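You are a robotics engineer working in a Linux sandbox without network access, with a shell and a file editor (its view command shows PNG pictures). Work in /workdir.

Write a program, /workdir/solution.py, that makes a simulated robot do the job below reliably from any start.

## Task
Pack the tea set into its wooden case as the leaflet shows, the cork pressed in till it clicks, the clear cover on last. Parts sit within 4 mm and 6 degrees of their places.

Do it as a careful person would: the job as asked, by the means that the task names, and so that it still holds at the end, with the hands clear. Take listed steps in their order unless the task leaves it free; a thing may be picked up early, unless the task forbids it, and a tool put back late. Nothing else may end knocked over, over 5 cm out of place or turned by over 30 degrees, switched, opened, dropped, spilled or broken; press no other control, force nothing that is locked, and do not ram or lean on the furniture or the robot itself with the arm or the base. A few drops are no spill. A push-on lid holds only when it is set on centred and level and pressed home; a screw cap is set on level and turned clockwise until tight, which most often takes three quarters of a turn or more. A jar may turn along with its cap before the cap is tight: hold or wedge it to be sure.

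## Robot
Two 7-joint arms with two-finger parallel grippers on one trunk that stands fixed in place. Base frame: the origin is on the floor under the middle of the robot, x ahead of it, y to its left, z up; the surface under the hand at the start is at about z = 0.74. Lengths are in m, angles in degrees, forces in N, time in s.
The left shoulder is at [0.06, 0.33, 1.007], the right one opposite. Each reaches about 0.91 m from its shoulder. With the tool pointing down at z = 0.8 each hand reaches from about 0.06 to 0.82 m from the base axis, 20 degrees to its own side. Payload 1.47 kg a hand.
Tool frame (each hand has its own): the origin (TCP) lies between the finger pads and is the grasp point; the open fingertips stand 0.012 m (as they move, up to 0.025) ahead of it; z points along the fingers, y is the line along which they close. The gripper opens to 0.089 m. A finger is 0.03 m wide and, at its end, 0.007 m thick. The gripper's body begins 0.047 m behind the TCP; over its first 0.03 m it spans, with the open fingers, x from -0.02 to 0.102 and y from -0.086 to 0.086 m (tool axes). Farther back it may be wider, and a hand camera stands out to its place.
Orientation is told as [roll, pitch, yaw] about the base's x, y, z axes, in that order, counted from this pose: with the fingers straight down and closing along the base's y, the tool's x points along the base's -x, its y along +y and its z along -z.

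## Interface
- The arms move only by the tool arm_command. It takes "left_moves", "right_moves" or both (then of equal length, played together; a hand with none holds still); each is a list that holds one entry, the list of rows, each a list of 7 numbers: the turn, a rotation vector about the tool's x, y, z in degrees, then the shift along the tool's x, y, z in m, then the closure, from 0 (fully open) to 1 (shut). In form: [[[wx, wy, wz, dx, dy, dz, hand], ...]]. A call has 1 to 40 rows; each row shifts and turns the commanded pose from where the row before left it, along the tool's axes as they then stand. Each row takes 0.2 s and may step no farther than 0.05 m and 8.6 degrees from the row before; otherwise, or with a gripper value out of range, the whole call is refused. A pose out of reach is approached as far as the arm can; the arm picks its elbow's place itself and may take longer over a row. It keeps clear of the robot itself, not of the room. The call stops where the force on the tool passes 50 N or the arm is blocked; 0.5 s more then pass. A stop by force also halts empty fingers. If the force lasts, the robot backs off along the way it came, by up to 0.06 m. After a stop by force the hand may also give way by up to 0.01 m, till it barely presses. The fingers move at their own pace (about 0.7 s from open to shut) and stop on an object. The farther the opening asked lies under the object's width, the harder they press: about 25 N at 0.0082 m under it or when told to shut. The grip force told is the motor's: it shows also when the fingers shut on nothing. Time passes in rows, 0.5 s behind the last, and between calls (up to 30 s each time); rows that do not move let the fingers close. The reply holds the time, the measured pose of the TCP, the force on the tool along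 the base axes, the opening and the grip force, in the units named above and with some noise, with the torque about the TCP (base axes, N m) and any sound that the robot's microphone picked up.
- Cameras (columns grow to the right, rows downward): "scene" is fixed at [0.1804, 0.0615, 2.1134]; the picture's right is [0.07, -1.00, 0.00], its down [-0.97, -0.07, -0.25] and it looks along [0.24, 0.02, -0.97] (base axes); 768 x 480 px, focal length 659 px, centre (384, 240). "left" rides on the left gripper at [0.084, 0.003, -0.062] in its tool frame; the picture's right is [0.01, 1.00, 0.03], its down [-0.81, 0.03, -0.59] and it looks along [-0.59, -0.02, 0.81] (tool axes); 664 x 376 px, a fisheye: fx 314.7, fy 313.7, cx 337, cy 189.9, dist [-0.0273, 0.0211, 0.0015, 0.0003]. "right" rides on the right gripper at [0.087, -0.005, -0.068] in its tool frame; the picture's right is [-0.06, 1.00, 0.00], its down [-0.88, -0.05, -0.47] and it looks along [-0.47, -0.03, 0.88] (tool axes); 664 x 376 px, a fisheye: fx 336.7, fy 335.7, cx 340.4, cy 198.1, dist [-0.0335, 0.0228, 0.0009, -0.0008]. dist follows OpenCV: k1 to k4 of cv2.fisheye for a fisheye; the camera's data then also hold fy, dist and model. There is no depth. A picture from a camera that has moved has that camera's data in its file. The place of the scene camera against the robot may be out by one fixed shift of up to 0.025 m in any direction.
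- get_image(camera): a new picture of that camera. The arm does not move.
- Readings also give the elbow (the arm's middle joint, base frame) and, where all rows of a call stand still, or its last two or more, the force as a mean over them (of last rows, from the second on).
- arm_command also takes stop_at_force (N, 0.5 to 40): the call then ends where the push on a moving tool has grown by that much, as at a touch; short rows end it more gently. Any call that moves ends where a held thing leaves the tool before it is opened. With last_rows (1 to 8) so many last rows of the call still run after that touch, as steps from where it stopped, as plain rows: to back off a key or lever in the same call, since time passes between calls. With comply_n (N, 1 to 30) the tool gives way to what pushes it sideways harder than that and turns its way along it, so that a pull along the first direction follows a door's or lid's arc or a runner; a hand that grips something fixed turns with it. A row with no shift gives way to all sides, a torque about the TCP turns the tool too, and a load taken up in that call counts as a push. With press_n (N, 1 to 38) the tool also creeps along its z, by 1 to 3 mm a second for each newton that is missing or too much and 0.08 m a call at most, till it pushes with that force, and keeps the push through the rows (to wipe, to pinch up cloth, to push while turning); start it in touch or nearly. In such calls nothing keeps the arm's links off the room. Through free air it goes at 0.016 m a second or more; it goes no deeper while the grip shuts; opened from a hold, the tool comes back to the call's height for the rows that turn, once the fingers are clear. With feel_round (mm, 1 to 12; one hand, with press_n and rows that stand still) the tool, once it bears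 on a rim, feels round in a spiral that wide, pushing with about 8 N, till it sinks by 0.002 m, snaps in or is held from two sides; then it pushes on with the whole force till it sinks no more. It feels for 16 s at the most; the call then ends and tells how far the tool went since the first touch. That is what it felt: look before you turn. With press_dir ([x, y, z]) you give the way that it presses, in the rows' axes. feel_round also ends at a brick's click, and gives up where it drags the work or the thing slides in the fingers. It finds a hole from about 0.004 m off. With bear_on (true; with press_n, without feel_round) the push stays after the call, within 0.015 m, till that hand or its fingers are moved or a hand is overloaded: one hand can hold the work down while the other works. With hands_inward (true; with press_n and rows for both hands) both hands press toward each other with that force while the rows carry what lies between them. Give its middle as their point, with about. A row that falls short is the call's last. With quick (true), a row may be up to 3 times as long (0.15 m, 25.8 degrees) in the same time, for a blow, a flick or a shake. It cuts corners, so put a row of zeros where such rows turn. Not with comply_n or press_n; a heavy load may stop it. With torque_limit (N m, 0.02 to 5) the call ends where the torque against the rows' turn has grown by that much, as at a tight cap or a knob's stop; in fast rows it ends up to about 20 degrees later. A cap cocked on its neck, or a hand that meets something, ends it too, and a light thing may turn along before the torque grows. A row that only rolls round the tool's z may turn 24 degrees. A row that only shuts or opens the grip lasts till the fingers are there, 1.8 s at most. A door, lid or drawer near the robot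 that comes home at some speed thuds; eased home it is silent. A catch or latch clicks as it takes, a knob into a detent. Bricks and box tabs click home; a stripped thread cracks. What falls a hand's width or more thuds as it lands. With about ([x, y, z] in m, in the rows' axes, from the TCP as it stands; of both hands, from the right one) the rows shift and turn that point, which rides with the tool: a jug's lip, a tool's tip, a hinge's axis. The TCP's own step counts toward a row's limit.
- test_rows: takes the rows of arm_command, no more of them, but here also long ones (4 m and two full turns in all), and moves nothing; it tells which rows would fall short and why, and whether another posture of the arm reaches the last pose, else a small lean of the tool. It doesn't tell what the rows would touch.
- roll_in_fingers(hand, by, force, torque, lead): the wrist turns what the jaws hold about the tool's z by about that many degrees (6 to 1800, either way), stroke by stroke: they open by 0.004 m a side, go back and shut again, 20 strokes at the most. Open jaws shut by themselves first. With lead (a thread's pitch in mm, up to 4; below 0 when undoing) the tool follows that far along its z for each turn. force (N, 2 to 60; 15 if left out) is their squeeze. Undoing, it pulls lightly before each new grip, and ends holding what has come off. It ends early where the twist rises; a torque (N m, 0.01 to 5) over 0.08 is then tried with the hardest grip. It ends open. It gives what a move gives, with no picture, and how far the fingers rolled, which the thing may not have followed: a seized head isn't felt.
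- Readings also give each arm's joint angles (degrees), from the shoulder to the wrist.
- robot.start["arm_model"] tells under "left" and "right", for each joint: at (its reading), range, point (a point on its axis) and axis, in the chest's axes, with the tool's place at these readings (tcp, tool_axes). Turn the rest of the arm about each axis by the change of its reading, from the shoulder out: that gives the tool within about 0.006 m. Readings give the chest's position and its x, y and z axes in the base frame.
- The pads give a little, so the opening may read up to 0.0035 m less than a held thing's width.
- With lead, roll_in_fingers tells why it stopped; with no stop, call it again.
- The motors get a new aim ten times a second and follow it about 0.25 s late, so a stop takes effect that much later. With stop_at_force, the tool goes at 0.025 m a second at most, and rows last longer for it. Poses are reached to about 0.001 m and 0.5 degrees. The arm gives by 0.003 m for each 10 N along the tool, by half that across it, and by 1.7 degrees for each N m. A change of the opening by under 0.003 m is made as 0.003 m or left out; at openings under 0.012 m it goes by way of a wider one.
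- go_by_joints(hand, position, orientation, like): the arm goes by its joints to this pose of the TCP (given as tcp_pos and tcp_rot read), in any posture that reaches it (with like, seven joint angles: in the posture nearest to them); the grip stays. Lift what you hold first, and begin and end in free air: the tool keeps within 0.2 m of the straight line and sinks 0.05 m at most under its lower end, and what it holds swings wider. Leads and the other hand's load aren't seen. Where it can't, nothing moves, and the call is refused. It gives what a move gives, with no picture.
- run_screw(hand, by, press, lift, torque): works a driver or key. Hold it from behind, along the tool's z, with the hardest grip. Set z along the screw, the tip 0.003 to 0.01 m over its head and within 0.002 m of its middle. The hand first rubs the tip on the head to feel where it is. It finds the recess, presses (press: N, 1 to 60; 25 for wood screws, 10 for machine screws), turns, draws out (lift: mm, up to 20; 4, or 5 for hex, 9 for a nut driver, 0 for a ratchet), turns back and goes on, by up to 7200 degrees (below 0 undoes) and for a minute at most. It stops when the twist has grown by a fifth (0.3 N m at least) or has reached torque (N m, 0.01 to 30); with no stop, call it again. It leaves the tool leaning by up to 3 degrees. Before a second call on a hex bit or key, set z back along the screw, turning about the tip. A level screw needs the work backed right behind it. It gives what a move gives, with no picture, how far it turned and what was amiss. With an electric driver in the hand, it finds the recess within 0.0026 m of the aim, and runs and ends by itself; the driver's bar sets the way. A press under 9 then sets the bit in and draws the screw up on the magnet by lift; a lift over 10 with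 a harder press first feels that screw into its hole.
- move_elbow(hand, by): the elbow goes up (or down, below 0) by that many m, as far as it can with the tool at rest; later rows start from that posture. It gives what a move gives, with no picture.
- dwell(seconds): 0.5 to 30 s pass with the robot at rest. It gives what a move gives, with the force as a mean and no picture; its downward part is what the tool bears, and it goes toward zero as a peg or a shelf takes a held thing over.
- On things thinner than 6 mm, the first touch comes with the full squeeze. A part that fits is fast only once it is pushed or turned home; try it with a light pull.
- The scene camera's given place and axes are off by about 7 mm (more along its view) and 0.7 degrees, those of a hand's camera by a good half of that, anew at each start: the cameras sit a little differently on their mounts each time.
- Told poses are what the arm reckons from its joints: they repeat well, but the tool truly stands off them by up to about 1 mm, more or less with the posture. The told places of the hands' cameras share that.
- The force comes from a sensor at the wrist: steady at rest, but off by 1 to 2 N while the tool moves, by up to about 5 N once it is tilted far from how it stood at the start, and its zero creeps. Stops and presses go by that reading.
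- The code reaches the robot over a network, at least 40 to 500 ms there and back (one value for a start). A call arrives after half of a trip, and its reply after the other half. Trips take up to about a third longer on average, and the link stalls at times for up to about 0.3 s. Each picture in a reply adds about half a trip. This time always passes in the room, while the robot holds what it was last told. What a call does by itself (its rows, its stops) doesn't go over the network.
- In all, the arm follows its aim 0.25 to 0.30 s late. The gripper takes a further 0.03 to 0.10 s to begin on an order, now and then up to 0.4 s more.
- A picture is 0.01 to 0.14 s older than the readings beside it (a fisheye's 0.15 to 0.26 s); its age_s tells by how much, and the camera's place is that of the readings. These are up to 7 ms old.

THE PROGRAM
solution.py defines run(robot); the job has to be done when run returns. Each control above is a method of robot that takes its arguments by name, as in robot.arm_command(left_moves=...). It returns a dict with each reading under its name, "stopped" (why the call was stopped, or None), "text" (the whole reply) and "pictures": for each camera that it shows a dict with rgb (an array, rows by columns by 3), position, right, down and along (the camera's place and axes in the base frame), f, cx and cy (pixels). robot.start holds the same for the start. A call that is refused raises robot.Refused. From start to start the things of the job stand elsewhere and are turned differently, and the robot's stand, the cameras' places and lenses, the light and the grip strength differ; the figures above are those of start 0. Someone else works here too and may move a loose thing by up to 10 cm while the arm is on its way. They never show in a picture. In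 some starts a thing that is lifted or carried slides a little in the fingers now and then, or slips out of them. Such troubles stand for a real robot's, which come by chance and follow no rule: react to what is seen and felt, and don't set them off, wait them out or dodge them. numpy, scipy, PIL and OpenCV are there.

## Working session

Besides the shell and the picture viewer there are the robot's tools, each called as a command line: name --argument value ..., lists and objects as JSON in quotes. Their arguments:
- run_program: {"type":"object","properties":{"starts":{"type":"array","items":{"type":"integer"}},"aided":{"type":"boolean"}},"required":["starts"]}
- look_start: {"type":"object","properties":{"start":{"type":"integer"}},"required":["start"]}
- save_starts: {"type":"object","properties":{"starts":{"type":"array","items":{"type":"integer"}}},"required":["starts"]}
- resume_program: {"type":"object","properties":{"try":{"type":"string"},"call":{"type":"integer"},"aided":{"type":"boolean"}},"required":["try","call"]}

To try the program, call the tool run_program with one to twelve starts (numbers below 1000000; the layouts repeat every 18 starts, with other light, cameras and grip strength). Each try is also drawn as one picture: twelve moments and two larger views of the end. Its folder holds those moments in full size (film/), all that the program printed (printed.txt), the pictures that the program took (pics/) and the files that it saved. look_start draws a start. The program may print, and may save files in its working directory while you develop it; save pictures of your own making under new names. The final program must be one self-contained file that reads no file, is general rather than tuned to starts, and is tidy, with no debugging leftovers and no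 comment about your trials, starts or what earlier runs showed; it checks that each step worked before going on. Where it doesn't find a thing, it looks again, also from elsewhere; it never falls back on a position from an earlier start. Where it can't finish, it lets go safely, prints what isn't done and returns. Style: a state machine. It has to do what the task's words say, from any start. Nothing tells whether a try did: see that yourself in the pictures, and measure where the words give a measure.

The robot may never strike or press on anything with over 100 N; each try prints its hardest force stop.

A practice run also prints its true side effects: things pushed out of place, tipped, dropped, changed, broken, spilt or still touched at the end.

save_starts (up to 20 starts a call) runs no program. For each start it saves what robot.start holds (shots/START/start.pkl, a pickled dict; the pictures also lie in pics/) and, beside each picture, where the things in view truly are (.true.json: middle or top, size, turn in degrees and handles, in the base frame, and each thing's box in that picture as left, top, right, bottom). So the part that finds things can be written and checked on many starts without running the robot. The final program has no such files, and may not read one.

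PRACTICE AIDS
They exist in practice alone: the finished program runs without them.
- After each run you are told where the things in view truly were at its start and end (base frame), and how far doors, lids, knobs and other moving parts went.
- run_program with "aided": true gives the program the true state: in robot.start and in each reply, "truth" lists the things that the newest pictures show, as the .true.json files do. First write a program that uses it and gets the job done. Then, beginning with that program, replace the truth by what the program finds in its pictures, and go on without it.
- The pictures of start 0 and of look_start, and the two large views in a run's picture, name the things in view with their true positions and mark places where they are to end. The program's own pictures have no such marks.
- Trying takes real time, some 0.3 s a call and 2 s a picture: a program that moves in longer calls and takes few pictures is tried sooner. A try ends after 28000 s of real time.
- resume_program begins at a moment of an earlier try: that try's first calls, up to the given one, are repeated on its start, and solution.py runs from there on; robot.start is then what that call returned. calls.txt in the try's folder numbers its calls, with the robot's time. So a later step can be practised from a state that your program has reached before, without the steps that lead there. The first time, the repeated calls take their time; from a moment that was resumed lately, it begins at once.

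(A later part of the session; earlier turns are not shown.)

```bash
cd /workdir; cat src/a_head.py src/b_shapes.py src/c_view.py
```

```text
"""Packs the tea set into its wooden case, step by step as the leaflet shows.

The hand cameras are calibrated on the fingers and on the case. Parts are found by colour and
shape, then measured by fitting their outlines. A state machine (Packer) takes each part through
locate, pick, carry, set down and check, and goes back a state where a check fails.

Poses are 4 x 4 matrices in the base frame. A part's origin is the middle of its underside.
Shapes are given in mm for a case 230 mm long; the set's real scale is measured.
"""
from copy import copy
from dataclasses import dataclass, replace
from functools import cached_property
from itertools import islice, product

import cv2
import numpy as np
from scipy.ndimage import gaussian_filter1d
from scipy.spatial import ConvexHull
from scipy.spatial.transform import Rotation

MM = 0.001
UP = np.array([0.0, 0.0, 1.0])
FINGERS_DOWN = np.diag([-1.0, 1.0, -1.0, 1.0])


# ---------------------------------------------------------------- geometry

def pose(position=(0, 0, 0), yaw=0.0, pitch=0.0, roll=0.0):
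    matrix = np.eye(4)
    matrix[:3, :3] = Rotation.from_euler("xyz", [roll, pitch, yaw], degrees=True).as_matrix()
    matrix[:3, 3] = position
    return matrix


def motion(step):
    """The pose for a shift (m) and a rotation vector (degrees)."""
    matrix = np.eye(4)
    matrix[:3, :3] = cv2.Rodrigues(np.radians(np.asarray(step[3:6], float)))[0]
    matrix[:3, 3] = step[:3]
    return matrix


def step_between(start, goal):
    """The shift and rotation vector, in the axes of start, that lead to goal."""
    relative = inverse(start) @ goal
    return np.r_[relative[:3, 3], Rotation.from_matrix(relative[:3, :3]).as_rotvec(degrees=True)]


def inverse(matrix):
    return np.linalg.inv(matrix)


def transform(matrix, points):
    return np.asarray(points) @ matrix[:3, :3].T + matrix[:3, 3]


def shifted(matrix, shift):
    moved = matrix.copy()
    moved[:3, 3] += shift
    return moved


def raised(matrix, height):
    return shifted(matrix, UP * height)


def at_height(matrix, z):
    return raised(matrix, z - matrix[2, 3])


def scaled(matrix, factor):
    return matrix @ np.diag([factor, factor, factor, 1.0])


def yaw_of(matrix):
    return np.degrees(np.arctan2(matrix[1, 0] - matrix[0, 1], matrix[0, 0] + matrix[1, 1]))


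def tilt_of(matrix):
    return np.degrees(np.arccos(np.clip(matrix[2, 2], -1, 1)))


def wrapped(angle, period=360.0):
    return (angle + period / 2) % period - period / 2


def length(vectors):
    return np.linalg.norm(vectors, axis=-1)


def unit(vectors):
    return vectors / (length(vectors)[..., None] + 1e-12)


def block(xs, ys, zs):
    return np.array(list(product(xs, ys, zs)), float)


def slab(half_x, half_y, bottom, top):
    return block((-half_x, half_x), (-half_y, half_y), (bottom, top))


def lathe(*profile, sides=48):
    """The corners of a round solid with the given (radius, height) profile."""
    angles = np.linspace(0, 2 * np.pi, sides, endpoint=False)
    return np.concatenate([np.c_[r * np.cos(angles), r * np.sin(angles), np.full(sides, z)]
                           for r, z in profile])


def faces(solid):
    """The planes that bound a convex solid, as rows (normal, offset), negative inside."""
    return np.unique(ConvexHull(solid).equations.round(6), axis=0)


def placed_faces(planes, matrix, scale=1.0):
    normals = planes[:, :3] @ matrix[:3, :3].T
    return np.c_[normals, planes[:, 3] * scale - normals @ matrix[:3, 3]]


def clearance(points, solids):
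    """How far the nearest of the points stays outside the solids (given by their faces)."""
    return min(((points @ s[:, :3].T + s[:, 3]).max(axis=1).min() for s in solids), default=1.0)


# ---------------------------------------------------------------- the parts and the gripper

@dataclass(eq=False)
class Outline:
    """Convex solids of one colour whose common silhouette is looked for.

    Without a colour, it is the near lip of a mouth: an edge with a darker inside.
    """
    colour: str
    solids: list
    where: callable = None  # tells from x, y and z which of its points are of use


@dataclass(eq=False)
class Kind:
    name: str
    outlines: list
    bulk: list              # convex solids that block the view and the hand
    width: float = 0.0      # between the pads
    grips: tuple = ()       # (offset toward the camera, height of the fingertips, cost)
    period: int = 15        # the turn after which it looks the same
    grip_turn: int = 15     # the turn between the ways to grip it

    @cached_property
    def faces(self):
        return [faces(solid) for solid in self.bulk]

    @cached_property
    def corners(self):
        return np.concatenate(self.bulk)

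    @cached_property
    def skin(self):
        """Points on its surface, close enough together to test for room."""
        if self.grip_turn == 15:
            return self.corners
        return block(*(np.linspace(-half, half, int(half / 12) + 2) for half in self.halves), (0, self.height / 2))

    @cached_property
    def height(self):
        return self.corners[:, 2].max()

    @cached_property
    def halves(self):
        return self.corners[:, :2].max(axis=0)

    @cached_property
    def radius(self):
        return length(self.corners[:, :2]).max()

    @property
    def colour(self):
        return self.outlines[0].colour


def pot(name, colour, profile, mouth, fingertips):
    outlines = [Outline(colour, [lathe(*profile)], lambda x, y, z: z > 20), Outline("", [lathe(mouth)]),
                Outline("bark", [lathe(*profile)], lambda x, y, z: z < 7)]
    return Kind(name, outlines, [lathe(*profile, sides=16)], 2 * max(profile)[0], ((0, fingertips, 0),))


def divider(name, half, offsets):
    grips = tuple((offset, fingertips, cost + extra)
                  for offset, cost in offsets for fingertips, extra in ((11, 0), (17.5, 1)))
    plate = [slab(half, 2.5, 0, 28)]
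    outlines = [Outline("tan", plate, lambda x, y, z: (z > 10) | (abs(x) > half - 1)),
                Outline("tan", [slab(half, 2.5, 28, 28)])]
    return Kind(name, outlines, plate, 5, grips, 180, 180)


FLOOR, WALL_TOP, CELL = 8.5, 31.0, 67.0
GROOVE = 6.0                # how high the dividers stand in their rest
CASE = Kind("case", [Outline("wood", [slab(114.6, 81.1, 0.4, 8.4), slab(104.7, 71.2, FLOOR, 30.6)])],
            [slab(115, 81.5, 0, FLOOR)]
            + [block((-105, 105), (64.5 * s, 71.5 * s), (FLOOR, WALL_TOP)) for s in (1, -1)]
            + [block((98 * s, 105 * s), (-71.5, 71.5), (FLOOR, WALL_TOP)) for s in (1, -1)], grip_turn=180)
LONG = divider("long divider", 97.5, ((24, 0), (50, 2), (72, 4), (82, 5), (90, 6)))
SHORT = divider("short divider", 64, ((26, 0), (38, 1), (52, 4)))
DIVIDERS = (LONG, SHORT)
MUG = pot("mug", "grey", ((19, 0), (24, 5), (26.3, 14), (27.2, 30), (27.2, 44), (25.8, 46)), (23.2, 45.3), 31)
CADDY = pot("caddy", "red", ((17, 0), (21.2, 5), (23.5, 14), (24, 30), (24, 48), (22.7, 50)), (20, 49.3), 32)
CUP = pot("cup", "blue", ((14, 0), (19, 6), (22.3, 17), (24.3, 31), (24.7, 39), (23.3, 41.1)), (20.8, 40.5), 30)
FROG = Kind("frog", [Outline("bark", [lathe((16.8, 1.3), (16.8, 33))], lambda x, y, z: z < 28)],
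            [lathe((17, 0), (17, 54), sides=16)], 33.5, ((0, 19, 0),), 360)
CORK = Kind("cork", [Outline("wood", [lathe((22.85, 8), (22.85, 21))], lambda x, y, z: z < 20.9),
                     Outline("wood", [lathe((22.85, 21))])],
            [lathe((23, 8), (23, 22), sides=16), lathe((18, 0), (18, 8), sides=16)], 46, ((0, 10.5, 0),))
INFUSER = Kind("infuser", [Outline("grey", [lathe((26.25, 39.9))]), Outline("", [lathe((19.4, 40.2))])],
               [lathe((26.2, 30), (26.2, 40), sides=16), lathe((17, 0), (19, 30), sides=16)],
               52.5, ((0, 31, 0),))
LID = Kind("lid", [Outline("grey", [lathe((25.7, 8.2), (25.7, 11.2), (8, 16)), lathe((7, 15), (7, 24)),
                                    lathe((7, 23), (9, 26), (9, 29), (5, 31))])],
           [lathe((16, 0), (26, 8), (26, 11), (8, 16), sides=16), lathe((8, 16), (9, 31), sides=16)],
           17, ((0, 18, 0),))
COVER = Kind("cover", [Outline("wood", [solid]) for solid in
                       (slab(110.2, 76.7, 88, 91), slab(110.2, 76.7, 0, 3), slab(34, 7, 91, 113))],
             [slab(110.2, 76.7, 0, 91), slab(35, 7.5, 91, 113)], 15, ((0, 94, 0),), 180, 180)
REST = Kind("divider rest", [], [slab(62, 70, 0, 13)])
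LEAFLET = Kind("leaflet", [], [np.r_[block((-225, 225), (-10, 200), (0,)), block((-225, 225), (175, 200), (275,))]])

FULL_OPENING = 0.0888


def fingertip(opening):
    """How far the fingertips stand ahead of the TCP: the fingers swing on links of 55 mm."""
    return np.sqrt(0.055 ** 2 - (opening / 2 - 0.009) ** 2) - 0.030


def rounded_plate(half, radius, ys, end):
    angles = np.linspace(0, np.pi / 2, 5)
    edge = [(half - radius * (1 - np.cos(a)), end - radius * (1 - np.sin(a))) for a in angles] + [(half, -40)]
    return np.array([(side * x, y, z) for x, z in edge for side in (1, -1) for y in ys])


# One finger, in mm from the middle of its tip's inner edge.
FINGER = [rounded_plate(15.7, 4.8, (2.15, 6.9), 0), rounded_plate(15.0, 4.1, (0, 2.15), -1.7),
          block((-10, 10), (6.9, 13.9), (-40, -14.3))]
KNUCKLE = np.r_[block((-20, 20), (1, 16), (-31,)), block((-20, 20), (-25, 44), (-62, -90))]
CAMERA_BODY = block((0.02, 0.06, 0.112), (-0.025, 0, 0.025), (-0.045, -0.09))


def both_fingers(solids, opening):
    """Solids of one finger, for both fingers in the tool frame."""
    root = np.array([0, opening / 2, fingertip(opening)])
    return [(solid * MM + root) * (1, side, 1) for side in (1, -1) for solid in solids]


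def hand_points(opening):
    """Points on the surface of the gripper in the tool frame, to test for room."""
    across = np.linspace(-1, 1, 9)
    finger = [block(15.5 * across, (0, 3.5, 7), (0, -7, -14, -24)), block(10 * across, (10.5, 14), (-13, -22, -31)),
              block(20 * across[::2], (18,), (-33,)), block(20 * across[::2], (31,), (-48,)),
              block(20 * across[::2], (44,), (-60, -90))]
    return np.concatenate(both_fingers(finger, opening) + [CAMERA_BODY])


@dataclass(eq=False)
class Thing:
    kind: Kind
    pose: np.ndarray
    mm: float               # the length of one of its shape's millimetres

    @property
    def position(self):
        return self.pose[:3, 3]

    def points(self, points):
        return transform(self.pose, np.asarray(points, float) * self.mm)

    def top(self):
        return self.points(self.kind.corners)[:, 2].max()

    def solids(self):
        return [placed_faces(planes, self.pose, self.mm) for planes in self.kind.faces]


# ---------------------------------------------------------------- pictures

# Mean and spread of log(red / green) and log(green / blue), with the grey fingers as white.
PALETTE = {
    "table": ((-0.15, -0.08), (0.045, 0.05)),
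    "grey": ((-0.01, 0.01), (0.045, 0.05)),
    "blue": ((-0.38, -0.52), (0.16, 0.16)),
    "green": ((-0.17, 0.85), (0.09, 0.24)),
    "tan": ((0.14, 0.34), (0.055, 0.14)),
    "brown": ((0.37, 0.35), (0.095, 0.18)),
    "red": ((0.9, 0.05), (0.2, 0.15)),
}
WIDEST_RAY = np.radians(57)


def sample(image, pixels):
    """The image at subpixel places, given as an array (..., 2)."""
    flat = pixels.reshape(-1, pixels.shape[-2], 2).astype(np.float32)
    values = cv2.remap(image, flat, None, cv2.INTER_LINEAR, borderMode=cv2.BORDER_REPLICATE)
    return values.reshape(pixels.shape[:-1] + image.shape[2:])


class View:
    """A picture of a hand camera, with the tool's pose and the opening at that moment."""

    def __init__(self, hand, picture, opening):
        self.hand, self.opening = hand, opening
        self.rgb = np.asarray(picture["rgb"])
        self.tool = camera_pose(picture) @ inverse(hand.told_mount)
        self.focal = np.array([picture["f"], picture["fy"]])
        self.centre = np.array([picture["cx"], picture["cy"]]) - 0.5
        self.distortion = np.r_[np.asarray(picture["dist"])[::-1], 1.0]

    @property
    def camera(self):
        return self.tool @ self.hand.mount

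    def pixels(self, points):
        """Where points in the camera's frame show in the picture."""
        aside = np.hypot(points[..., 0], points[..., 1]) + 1e-12
        angle = np.arctan2(aside, points[..., 2])
        bent = angle * np.polyval(self.distortion, angle ** 2)
        return points[..., :2] * (bent / aside)[..., None] * self.focal + self.centre

    def project(self, points):
        return self.pixels(transform(inverse(self.camera), points))

    def rays(self, pixels):
        """The directions in the base frame that the pixels look along."""
        flat = (pixels - self.centre) / self.focal
        angle = bent = length(flat)
        for _ in range(6):
            angle = bent / np.polyval(self.distortion, angle ** 2)
        return np.c_[unit(flat) * np.sin(angle)[:, None], np.cos(angle)] @ self.camera[:3, :3].T

    @cached_property
    def framed(self):
        """1 where the lens gives a usable picture."""
        rows, columns = np.indices(self.rgb.shape[:2])
        mask = length((np.dstack([columns, rows]) - self.centre) / self.focal) < WIDEST_RAY
        return np.pad(mask[3:-3, 3:-3], 3).astype(np.uint8)

    @cached_property
    def open(self):
        """1 where the picture shows the room and not the fingers."""
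        fingers = np.zeros_like(self.framed)
        for solid in both_fingers(FINGER + [KNUCKLE], self.opening):
            corners = self.pixels(transform(inverse(self.hand.mount), solid))
            cv2.fillConvexPoly(fingers, cv2.convexHull(corners.round().astype(np.int32)), 1)
        return self.framed & (1 - cv2.dilate(fingers, np.ones((9, 9), np.uint8)))

    def chroma(self):
        logs = np.log(cv2.GaussianBlur(self.rgb.astype(np.float32), (0, 0), 1.0) * self.hand.white + 6)
        return logs[..., :2] - logs[..., 1:]

    @cached_property
    def colours(self):
        """For each colour, how likely each pixel is to have it (0 to 255)."""
        chroma = self.chroma()
        odds = {}
        for name, (mean, spread) in self.hand.palette.items():
            distance = (((chroma - np.float32(mean)) / np.float32(spread)) ** 2).sum(axis=2)
            odds[name] = (1 + distance / 8) ** -5
        total = sum(odds.values()) + 0.004
        odds["wood"] = odds["tan"] + odds["brown"]
        odds["bark"] = odds["wood"] + odds["grey"]
        return {name: (255 * value / total).astype(np.uint8) for name, value in odds.items()}

    def colour_at(self, name, pixels):
        return sample(self.colours[name], pixels) / np.float32(255)


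def camera_pose(picture):
    matrix = pose(picture["position"])
    axes = np.c_[picture["right"], picture["down"], picture["along"]]
    matrix[:3, :3] = Rotation.from_matrix(axes).as_matrix()
    return matrix


# ---------------------------------------------------------------- fitting outlines

def silhouette(solids, eye, spacing):
    """Points on the common silhouette of convex solids as seen from eye, with outward normals."""
    cones, pieces = [], []
    for solid in solids:
        rays = unit(solid - eye)
        middle = unit(rays.mean(axis=0))
        flat = rays @ np.linalg.svd(middle[None])[2][1:].T / np.maximum(rays @ middle, 0.02)[:, None]
        first = cv2.convexHull(np.float32(1000 * flat), returnPoints=False)[:, 0]
        second = np.roll(first, -1)
        normals = unit(np.cross(rays[first], rays[second]))
        normals *= -np.sign(normals @ middle)[:, None]
        along = np.r_[0, np.cumsum(length(rays[first] - rays[second]))]
        marks = np.arange(spacing / 2, along[-1], spacing)
        edge = np.searchsorted(along, marks) - 1
        share = ((marks - along[edge]) / np.diff(along)[edge])[:, None]
        cones.append(normals)
        pieces.append((solid[first[edge]] * (1 - share) + solid[second[edge]] * share, normals[edge]))
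    kept = []
    for own, (points, normals) in zip(cones, pieces):
        outside = np.ones(len(points), bool)
        for cone, beyond in product(cones, (0.002, 0.009)):
            if cone is not own:
                outside &= ((unit(points - eye) + beyond * normals) @ cone.T).max(axis=1) > 0
        kept.append(np.c_[points, normals][outside])
    return np.hsplit(np.concatenate(kept), 2)


def hidden(eye, points, solids, margin=1.2 * MM):
    """Which of the points lie behind or within the solids (given by their faces)."""
    blocked = np.zeros(len(points), bool)
    for planes in solids:
        slope = (points - eye) @ planes[:, :3].T + 1e-12
        crossing = (margin - planes[:, :3] @ eye - planes[:, 3]) / slope
        enter = np.where(slope < 0, crossing, 0).max(axis=1)
        blocked |= enter < np.minimum(np.where(slope > 0, crossing, 1).min(axis=1), 1)
    return blocked


@dataclass(eq=False)
class Sighting:
    """An outline expected in a view; place(x) takes the outline's points to the camera's frame."""
    view: View
    outline: Outline
    place: callable
    blockers: list = ()

    def expected(self, x):
        """The outline's visible points, with their pixels and outward directions in the picture."""
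        view, matrix = self.view, self.place(x)
        eye = inverse(matrix)[:3, 3]
        points, normals = silhouette(self.outline.solids, eye, 0.011)
        seen = transform(matrix, points)
        pixels = view.pixels(seen)
        keep = self.outline.where(*points.T) if self.outline.where else np.ones(len(points), bool)
        if len(points):
            keep &= sample(view.framed if self.outline.colour == "dark" else view.open, pixels) > 0
        if not self.outline.colour:
            keep &= (unit(points * (1, 1, 0)) * unit(eye - points)).sum(axis=1) > 0.05
        keep &= ~hidden(view.camera[:3, 3], transform(view.camera, seen), self.blockers)
        normals = unit(normals @ matrix[:3, :3].T)
        along = unit(view.pixels(seen + 1e-4 * np.cross(normals, unit(seen))) - pixels)
        return points[keep], pixels[keep], np.c_[-along[:, 1], along[:, 0]][keep]

    def edges(self, x, reach):
        """For each visible point, the best edge within reach (pixels) across the outline."""
        points, pixels, outward = self.expected(x)
        if not len(points):
            return points, pixels, outward, np.zeros(0)
        offsets = np.arange(-reach - 3, reach + 3.1, 0.5)
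        line = pixels[:, None] + outward[:, None] * offsets[:, None]
        along = (outward[:, ::-1] * (1, -1))[:, None]
        image = self.view.rgb.astype(np.float32)
        profile = np.mean([sample(image, line + aside * along) for aside in (-1.3, 0, 1.3)], axis=0)
        slope = 2 * gaussian_filter1d(profile, 1.6, axis=1, order=1, mode="nearest")
        brighter = slope.mean(axis=2)
        strength = np.hypot(brighter, 1.5 * length(slope - brighter[..., None]))
        if self.outline.colour in ("", "dark"):
            fitting = 1.0 * (brighter > 0)
        else:
            colour = self.view.colour_at(self.outline.colour, line)
            fitting = np.roll(colour, 4, axis=1) * (1 - 0.6 * np.roll(colour, -5, axis=1))
        peak = (strength >= np.roll(strength, 1, axis=1)) & (strength >= np.roll(strength, -1, axis=1))
        merit = peak * (np.abs(offsets) <= reach) * fitting * strength ** 2 / (strength ** 2 + 16)
        best = np.clip((merit * np.exp(-0.5 * (offsets / reach) ** 2)).argmax(axis=1), 1, len(offsets) - 2)
        index = np.arange(len(points))
        before, at, after = (strength[index, best + k] for k in (-1, 0, 1))
        offset = offsets[best] + 0.25 * np.clip((before - after) / (before - 2 * at + after - 1e-9), -1, 1)
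        return points, pixels + outward * offset[:, None], outward, np.clip(4 * merit[index, best] - 0.2, 0, 1)


@dataclass
class Fit:
    x: np.ndarray
    support: float      # the share of the visible outline that lies on an edge
    count: int          # the number of outline points on an edge


def fit(sightings, spread, reaches=(8, 4, 2), start=None):
    """Robust least squares for the parameters x, which are near zero within spread."""
    spread = np.asarray(spread, float)
    x = np.zeros(len(spread)) if start is None else np.array(start, float)
    for reach in reaches:
        edges = [sighting.edges(x, reach) for sighting in sightings]
        trust = np.concatenate([edge[3] for edge in edges])

        def misses(at):
            return np.concatenate([((s.view.pixels(transform(s.place(at), points)) - found) * outward).sum(axis=1)
                                   for s, (points, found, outward, _) in zip(sightings, edges)])

        miss = misses(x)
        slopes = np.stack([(misses(x + 0.01 * step) - miss) / 0.01 for step in np.diag(spread)], axis=1)
        change = np.zeros(len(x))
        for softness in np.geomspace(reach, max(reach / 5, 0.5), 8):
            weights = trust / (1 + ((miss + slopes @ change) / softness) ** 2)
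            change = -np.linalg.solve(slopes.T * weights @ slopes + np.eye(len(x)),
                                      slopes.T @ (weights * miss) + x / spread)
        x = x + change * spread
    on_edge = (np.abs(misses(x)) < 1.2) & (trust > 0.2)
    return Fit(x, on_edge.sum() / max(len(on_edge), 1), int(on_edge.sum()))
```

```bash
cd /workdir; cat src/d_hand.py src/e_calib.py src/f_find.py
```

```text
# ---------------------------------------------------------------- the arms

class Trouble(Exception):
    """A step did not work."""


class Slipped(Trouble):
    """The part is no longer between the fingers."""


class Hand:
    """One arm with its gripper and its camera."""

    ROW_SHIFT, ROW_TURN = 0.04, 8.0

    def __init__(self, robot, side):
        self.robot, self.side = robot, side
        start = robot.start
        model = start["arm_model"][side]
        joints = np.array(model["point"])
        tool_z = np.array(model["tool_axes"])[2]
        self.shoulder = joints[0] + start["chest position"]
        self.stretch = length(joints[3] - joints[0]) + length(joints[4] - joints[3])
        self.wrist_back = (model["tcp"] - joints[4]) @ tool_z
        self.wrist_aside = length(np.cross(model["tcp"] - joints[4], tool_z))
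        self.roll_sense = -np.sign(model["axis"][6] @ tool_z)
        self.closure = 0.0
        self.heard = ""
        self.read(start)
        self.aim = self.tool
        self.told_mount = self.mount = inverse(self.tool) @ camera_pose(start["pictures"][side])
        self.white = np.ones(3, np.float32)
        self.palette = dict(PALETTE)

    def read(self, reply):
        roll, pitch, yaw = reply[f"{self.side}_tcp_rot"]
        self.tool = pose(reply[f"{self.side}_tcp_pos"], yaw, pitch, roll) @ FINGERS_DOWN
        self.opening = reply[f"{self.side}_grip_width"]
        self.force = np.array(reply[f"{self.side}_force"])
        self.moment = np.array(reply[f"{self.side}_moment"])
        self.roll = self.roll_sense * reply[f"{self.side}_joint angles"][6]

    def look(self):
        return View(self, self.robot.get_image(camera=self.side)["pictures"][self.side], self.opening)

    def bearing(self, position):
        """The direction (degrees) and level distance of a position from the shoulder."""
        x, y = position[:2] - self.shoulder[:2]
        return np.degrees(np.arctan2(y, x)), np.hypot(x, y)

    def roll_for(self, tool):
        """About the last joint's angle at a pose; it is 180 with the camera facing the shoulder."""
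        return wrapped(yaw_of(tool @ FINGERS_DOWN) - self.bearing(tool[:3, 3])[0] + 180)

    def slack(self, tool):
        """How far the arm is from being stretched, and from being folded, at a pose."""
        arm = tool[:3, 3] - self.wrist_back * tool[:3, 2] - self.shoulder
        along = arm @ tool[:3, 2]
        span = np.hypot(length(arm - along * tool[:3, 2]) - self.wrist_aside, along)
        return self.stretch - 0.005 - span, span - 0.155

    def eased(self, tool):
        """The pose, leaning about the fingertips as little as it takes to be in reach, and that lean."""
        stretched, folded = self.slack(tool)
        if min(stretched, folded) >= 0:
            return tool, 0.0
        axis = tool[:3, :3].T @ unit(np.cross(tool[:3, 3] - self.shoulder, UP)) * (1 if stretched < 0 else -1)
        tips = pose((0, 0, 0.02))
        for lean in np.arange(0.5, 40, 0.5):
            leaning = tool @ tips @ motion(np.r_[0, 0, 0, lean * axis]) @ inverse(tips)
            if min(self.slack(leaning)) >= 0:
                return leaning, lean
        return tool, np.inf

    def play(self, poses, **options):
        """Moves through the poses, one a row. Returns why it stopped early, or None."""
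        for first in range(0, len(poses), 40):
            rows = []
            for goal in poses[first:first + 40]:
                step = step_between(self.aim, goal)
                rows.append([float(value) for value in (*step[3:], *step[:3], self.closure)])
                self.aim = goal
            reply = self.robot.arm_command(**{f"{self.side}_moves": [rows]}, **options)
            self.read(reply)
            self.heard = reply["text"].lower()
            lag = step_between(self.aim, self.tool)
            astray = reply["stopped"] or length(lag[:3]) > 2 * MM or length(lag[3:]) > 1
            self.aim = self.tool if astray else self.aim @ motion(0.2 * lag)
            if self.closure == 1 and ("left the tool" in self.heard or self.opening < 2 * MM):
                raise Slipped("it slipped out of the fingers")
            if reply["stopped"]:
                return reply["stopped"]
        return None

    def between(self, start, goal, shift=ROW_SHIFT):
        """Poses on the straight way from start to goal, a row apart."""
        step = step_between(start, goal)
        count = int(np.ceil(max(length(step[:3]) / shift, length(step[3:]) / self.ROW_TURN, 1e-6)))
        return [start @ motion(step * k / count) for k in range(1, count + 1)]

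    def through(self, stations, shift=ROW_SHIFT):
        return [tool for start, goal in zip([self.aim] + stations, stations) for tool in self.between(start, goal, shift)]

    def go(self, *stations, shift=ROW_SHIFT):
        """Moves through free air on straight lines and comes to rest."""
        for way in (stations, stations[-1:]):
            stopped = self.play(self.through([*way, way[-1]], shift))
            miss = step_between(way[-1], self.tool)
            if stopped:
                raise Trouble(f"the {self.side} arm met something on its way")
            if length(miss[:3]) < 3 * MM and length(miss[3:]) < 2:
                return
        raise Trouble(f"the {self.side} arm does not reach")

    def feel(self, goal, force, shift):
        """Moves toward goal until it is there or touches something. Tells whether it touched."""
        return self.play(self.through([goal], shift), stop_at_force=force) is not None

    def arc(self, goal, z):
        """Poses at height z that swing round the shoulder, the way that the last joint allows."""
        def spread_out(tool, roll):
            upright = tool @ FINGERS_DOWN
            direction, distance = self.bearing(tool[:3, 3])
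            yaw = yaw_of(upright)
            lean = step_between(pose(tool[:3, 3], yaw), upright)[3:]
            expected = direction + roll - 180
            return np.r_[direction, distance, expected + wrapped(yaw - expected), lean]

        start, end = spread_out(self.aim, self.roll), spread_out(goal, self.roll_for(goal))
        change = np.abs(end - start)
        way = np.hypot(np.radians(change[0]) * max(start[1], end[1]), change[1])
        count = int(max(way / self.ROW_SHIFT, length(change[2:]) / self.ROW_TURN) * 1.05) + 2
        poses = []
        for direction, distance, yaw, *lean in np.linspace(start, end, count):
            position = transform(pose((*self.shoulder[:2], z), direction), (distance, 0, 0))
            poses.append(self.eased(pose(position, yaw) @ motion((0, 0, 0, *lean)) @ FINGERS_DOWN)[0])
        return poses

    def travel(self, goal, z):
        """Goes to height z, swings over to the goal and goes to its height."""
        self.go(*self.arc(goal, z), self.eased(goal)[0])

    def set_opening(self, opening, wait=True):
        self.closure = float(np.clip(1 - opening / FULL_OPENING, 0, 1))
        if wait:
            self.play([self.aim] * 2)

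    def facing(self, position, pitch=0.0):
        """A pose with the camera on the robot's side, turned as little as the last joint allows."""
        yaw = min(0.0, self.bearing(np.asarray(position))[0] - 20)
        return pose(position, yaw, pitch) @ FINGERS_DOWN

    def park(self):
        outward = np.sign(self.shoulder[1])
        goal = self.facing(self.shoulder + (0.24, 0.14 * outward, 0.03))
        if length(goal[:3, 3] - self.tool[:3, 3]) > 0.02:
            self.travel(goal, goal[2, 3])


# ---------------------------------------------------------------- calibration

MOUNT_SPREAD = (5 * MM, 5 * MM, 7 * MM, 0.35, 0.35, 0.35)


def blended(views):
    """One view for each opening: the mean of its pictures, in which only the fingers stay sharp."""
    groups = {}
    for view in views:
        groups.setdefault(round(view.opening, 2), []).append(view)
    blends = []
    for group in groups.values():
        blend = copy(group[0])
        blend.rgb = np.mean([view.rgb for view in group], axis=0, dtype=np.float32)
        blend.opening = np.mean([view.opening for view in group])
        blends.append(blend)
    return blends


def finger_sightings(blends, mount):
    """The fingers in the blended views, where mount(x) is the camera's pose on the tool."""
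    def outline(opening):
        return Outline("dark", both_fingers(FINGER, opening), lambda x, y, z: z > fingertip(opening) - 0.028)
    return [Sighting(view, outline(view.opening), lambda x: inverse(mount(x))) for view in blends]


def calibrate_on_fingers(hand, blends):
    """Finds where the camera sits from where the fingers show, and takes their grey as white."""
    sightings = finger_sightings(blends, lambda x: hand.told_mount @ motion(x))
    shifts = block(*(np.arange(-size, size + 1, 1.5) * MM for size in (12, 12, 18)))
    contrast = np.zeros(len(shifts))
    for sighting in sightings:
        view = sighting.view
        points, _, outward = sighting.expected(np.zeros(6))
        pixels = view.pixels(transform(inverse(hand.told_mount), points) - shifts[:, None])
        light = cv2.GaussianBlur(np.log(view.rgb.max(axis=2) + 10), (0, 0), 1.5)
        contrast += np.clip(sample(light, pixels + 3 * outward) - sample(light, pixels - 3 * outward), -0.5, 0.5).sum(axis=1)
    found = fit(sightings, MOUNT_SPREAD, (6, 3, 2), np.r_[shifts[contrast.argmax()], 0, 0, 0])
    if found.support < 0.6:
        raise Trouble(f"the {hand.side} camera does not show the fingers clearly")
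    hand.mount = hand.told_mount @ motion(found.x)
    flanks = [np.concatenate(both_fingers([block((15.7,), (3.5, 4.5, 5.5), range(-24, -5))], view.opening))
              for view in blends]
    grey = np.median(np.concatenate([sample(view.rgb, view.pixels(transform(inverse(hand.mount), points)))
                                     for view, points in zip(blends, flanks)]), axis=0)
    hand.white = np.float32(grey.mean() / grey)


def calibrate_on_case(case, views, blends):
    """Fits the case's pose, the set's scale and both cameras' mounts to all views together."""
    hands = list(blends)

    def mount(hand):
        first = 5 + 6 * hands.index(hand)
        return lambda x: hand.told_mount @ motion(x[first:first + 6])

    def in_camera(view):
        return lambda x: inverse(view.tool @ mount(view.hand)(x)) @ scaled(case.pose @ pose(x[:3], x[3]), case.mm * (1 + x[4]))

    sightings = [Sighting(view, CASE.outlines[0], in_camera(view)) for view in views]
    for hand in hands:
        sightings += finger_sightings(blends[hand], mount(hand)) * 3
    start = np.r_[np.zeros(5), np.concatenate([step_between(hand.told_mount, hand.mount) for hand in hands])]
    found = fit(sightings, (0.02, 0.02, 0.02, 5, 0.1) + MOUNT_SPREAD * len(hands), (16, 10, 6, 3, 2), start)
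    for hand in hands:
        hand.mount = mount(hand)(found.x)
    case.pose, case.mm = case.pose @ pose(found.x[:3], found.x[3]), case.mm * (1 + found.x[4])
    return found


def learn_colour(name, points, views):
    """Takes the shade of a colour from how the points show in the views."""
    seen = [sample(view.chroma(), pixels)[sample(view.open, pixels) > 0]
            for view in views for pixels in [view.project(points)]]
    for view in views:
        view.hand.palette[name] = (np.median(np.concatenate(seen), axis=0), PALETTE[name][1])
        vars(view).pop("colours", None)


# ---------------------------------------------------------------- finding the things

def edge_field(image):
    """Edges as complex numbers: the square of their strength, at twice their angle."""
    image = cv2.GaussianBlur(image, (0, 0), 0.7)
    down, right = np.gradient(np.atleast_3d(image), axis=(0, 1))
    return ((down + 1j * right) ** 2).sum(axis=2)


def correlated(image, kernel):
    return sum(cv2.filter2D(np.float32(part(image)), -1, np.float32(part(kernel)), borderType=cv2.BORDER_CONSTANT)
               for part in (np.real, np.imag) if part(kernel).any()) / np.abs(kernel).sum()


class Chart:
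    """Top-down maps of a patch of the table, merged from several views."""

    def __init__(self, views, centre, halves, step):
        self.views, self.step = views, step
        axes = [np.arange(middle - half, middle + half, step) for middle, half in zip(centre, halves)]
        self.places = np.float32(np.dstack(np.meshgrid(*axes, [0], indexing="ij")))

    def merged(self, z, values):
        """The mean over the views of values(view, pixels) at height z; steep views count most."""
        points, total, weight = self.places + UP * z, 0, 0
        for view in self.views:
            pixels = view.project(points)
            share = sample(view.open, pixels) * unit(view.camera[:3, 3] - points)[..., 2] ** 4
            total, weight = total + share * values(view, pixels), weight + share
        return total / (weight + 1e-12)

    def colour(self, z, name):
        return self.merged(z, lambda view, pixels: view.colour_at(name, pixels))

    def edges(self, z):
        def clear_edges(view, pixels):
            edges = edge_field(np.float32(sample(view.rgb, pixels)))
            return edges / (np.abs(edges) + 20)
        return self.merged(z, clear_edges)

    def footprint(self, corners, yaw=0.0, grown=0.0):
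        """A small map that is 1 under the corners' hull."""
        cells = transform(pose(yaw=yaw), corners)[:, :2] / self.step
        half = int(np.abs(cells).max() + 0.025 / self.step)
        planes = ConvexHull(cells).equations
        outside = (np.moveaxis(np.mgrid[-half:half + 1, -half:half + 1], 0, 2) @ planes[:, :2].T + planes[:, 2]).max(axis=2)
        return np.float32(np.clip(0.5 + grown / self.step - outside, 0, 1))

    def share(self, colour, corners, yaw=0.0):
        """At each place, how much of the footprint has the colour."""
        return correlated(colour, self.footprint(corners, yaw))

    def contrast(self, colour, corners, yaw=0.0, band=12 * MM):
        """At each place, how much more colour lies within the footprint than around it."""
        around = self.footprint(corners, yaw, band) - self.footprint(corners, yaw, 2 * MM)
        return self.share(colour, corners, yaw) - correlated(colour, around)

    def rim(self, edges, corners, yaw=0.0):
        """At each place, how well the edges follow the footprint's outline."""
        return correlated(edges, edge_field(self.footprint(corners, yaw)))

    def peaks(self, scores, yaws, z, apart=(0.03, 0.03)):
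        """The poses and scores of the peaks in the score maps (one for each yaw), best first."""
        best, turn = np.max(scores, axis=0), np.argmax(scores, axis=0)
        while best.max() > 0.15:
            cell = np.unravel_index(best.argmax(), best.shape)
            place = pose(self.places[cell] + UP * z, yaws[turn[cell]])
            yield place, best[cell]
            best = best * (np.abs(transform(inverse(place), self.places)[..., :2]) > apart).any(axis=2)


def measure(thing, views, others, spread, frame=None):
    """The pose that best fits the thing's outlines in the views, and the fit.

    spread tells how far it may be shifted (mm) and turned (degrees) in the axes of frame.
    """
    frame = thing.pose if frame is None else frame
    local = inverse(frame) @ thing.pose
    spread = np.array(spread) * (MM, MM, MM, 1, 1, thing.kind.grip_turn > 15) + 1e-5
    blockers = [solid for other in others if other is not thing and other.kind not in (COVER, REST, LEAFLET)
                and length(other.position - thing.position) < 0.25 for solid in other.solids()]
    sightings = [Sighting(view, outline, lambda x, to_camera=inverse(view.camera) @ frame:
                          to_camera @ motion(x) @ scaled(local, thing.mm), blockers)
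                 for view in views for outline in thing.kind.outlines]
    found = fit(sightings, spread, (4, 2, 2))
    for start in [np.zeros(6)] + [side * step for step in np.diag(spread) for side in (1, -1)
                                  if step[:3].sum() > 1.6 * MM or step[3:].sum() > 2.5]:
        if found.support < 0.9 and len(views) < 3:
            found = max(found, fit(sightings, spread, (8, 4, 2, 2), start), key=lambda entry: entry.support)
    return frame @ motion(found.x) @ local, found


def standing(place, z):
    """The upright pose at height z that is nearest to a fitted one."""
    return pose((*place[:2, 3], z), yaw_of(place))


def nearest_views(views, position, count=4):
    showing = [view for view in views if sample(view.open, view.project(position[None]))[0]]
    return sorted(showing, key=lambda view: length(view.camera[:3, 3] - position))[:count]


def find_case(views, z):
    chart = Chart(views, (0.5, 0.1), (0.45, 0.75), 6 * MM)
    wood, yaws = chart.colour(z + 0.02, "wood"), np.arange(-180, 0, 3)
    found = []
    for mm in np.arange(0.88, 1.13, 0.04) * MM:
        scores = [chart.contrast(wood, slab(120, 85, 0, 0) * mm, yaw) for yaw in yaws]
        found += [(score, Thing(CASE, place, mm)) for place, score in islice(chart.peaks(scores, yaws, z), 1)]
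    score, case = max(found, key=lambda entry: entry[0], default=(0, None))
    find_case.s = score
    return case if score > 0.4 else None


def find_leaflet(views, case):
    z, middle = case.position[2], case.points((0, 220, 0))
    chart = Chart(views, middle, (0.4, 0.4), 6 * MM)
    table, yaws = chart.colour(z, "table"), yaw_of(case.pose) + np.arange(-24, 25, 3)
    behind = length(chart.places[..., :2] - middle[:2]) < 0.15
    scores = [behind * chart.contrast(-table, block((-0.21, 0.21), (0, 0.1), (0,)), yaw, 20 * MM) for yaw in yaws]
    return [Thing(LEAFLET, place, MM) for place, _ in islice(chart.peaks(scores, yaws, z), 1)]


def spots(chart, kind, case):
    """Poses on the table where the chart shows something like a part of this kind."""
    z, mm, yaws = case.position[2], case.mm, [0]
    if kind is COVER:
        handle, frame, yaws = chart.colour(z + 106 * mm, "wood"), chart.edges(z + 90 * mm), np.arange(0, 180, 2)
        scores = [chart.contrast(handle, slab(35, 7, 0, 0) * mm, yaw) / 3
                  + chart.rim(frame, slab(109, 75.5, 0, 0) * mm, yaw) for yaw in yaws]
    elif kind in DIVIDERS:
        z, top = z + GROOVE * mm, z + (GROOVE + kind.height) * mm
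        tan, yaws = chart.colour(top, "tan"), np.arange(0, 180, 5)
        scores = [chart.contrast(tan, kind.corners * (mm, 2 * mm, 0), yaw) for yaw in yaws]
        for place, _ in islice(chart.peaks(scores, yaws, z), 1):
            chart = Chart(chart.views, place[:3, 3], (0.17, 0.17), 1.25 * MM)
            tan, edges, yaws = chart.colour(top, "tan"), chart.edges(top), yaw_of(place) + np.arange(-20, 20, 0.8)
            scores = [chart.rim(edges, kind.corners * mm, yaw) * chart.share(tan, kind.corners * mm, yaw) ** 2
                      for yaw in yaws]
    elif kind is FROG:
        scores = [chart.contrast(chart.colour(z + 44 * mm, "green"), lathe((13 * mm, 0)))]
    else:
        level, disc = z + (11 if kind is LID else kind.height - 1) * mm, lathe((kind.radius * mm, 0))
        scores = [chart.rim(chart.edges(level), disc) * np.sqrt(np.abs(chart.share(chart.colour(level, kind.colour), disc)))]
    return chart.peaks(scores, yaws, z, kind.halves * mm + 2 * MM)


def find_parts(kinds, chart, case, known):
    """Things of the wanted kinds in the chart, apart from the known ones; the best fits win."""
    def crowded(thing, others):
        return any(other.kind.outlines and overlap(thing, other) for other in others)

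    candidates = []
    for kind in set(kinds):
        for place, score in islice(spots(chart, kind, case), 2 if kind in (COVER, LONG) else 7):
            thing = Thing(kind, place, case.mm)
            views = nearest_views(chart.views, thing.position)
            if views and not crowded(thing, known):
                thing.pose, found = measure(thing, views, known, (4, 4, 0, 0, 0, 2))
                thing.dbg = (score, found.support)
                if found.support > 0.45:
                    candidates.append((found.support + min(score, 0.6) / 2, thing))
    wanted, parts = list(kinds), []
    for _, thing in sorted(candidates, key=lambda entry: (entry[1].kind is SHORT, -entry[0])):
        if thing.kind in wanted and not crowded(thing, parts):
            wanted.remove(thing.kind)
            parts.append(thing)
    find_parts.c = candidates
    return parts


def overlap(thing, other):
    """Whether the middle of either thing lies within the footprint of the other."""
    return any(np.all(np.abs(transform(inverse(b.pose), a.position)[:2]) < b.kind.halves * b.mm + 2 * MM)
               for a, b in ((thing, other), (other, thing)))
```

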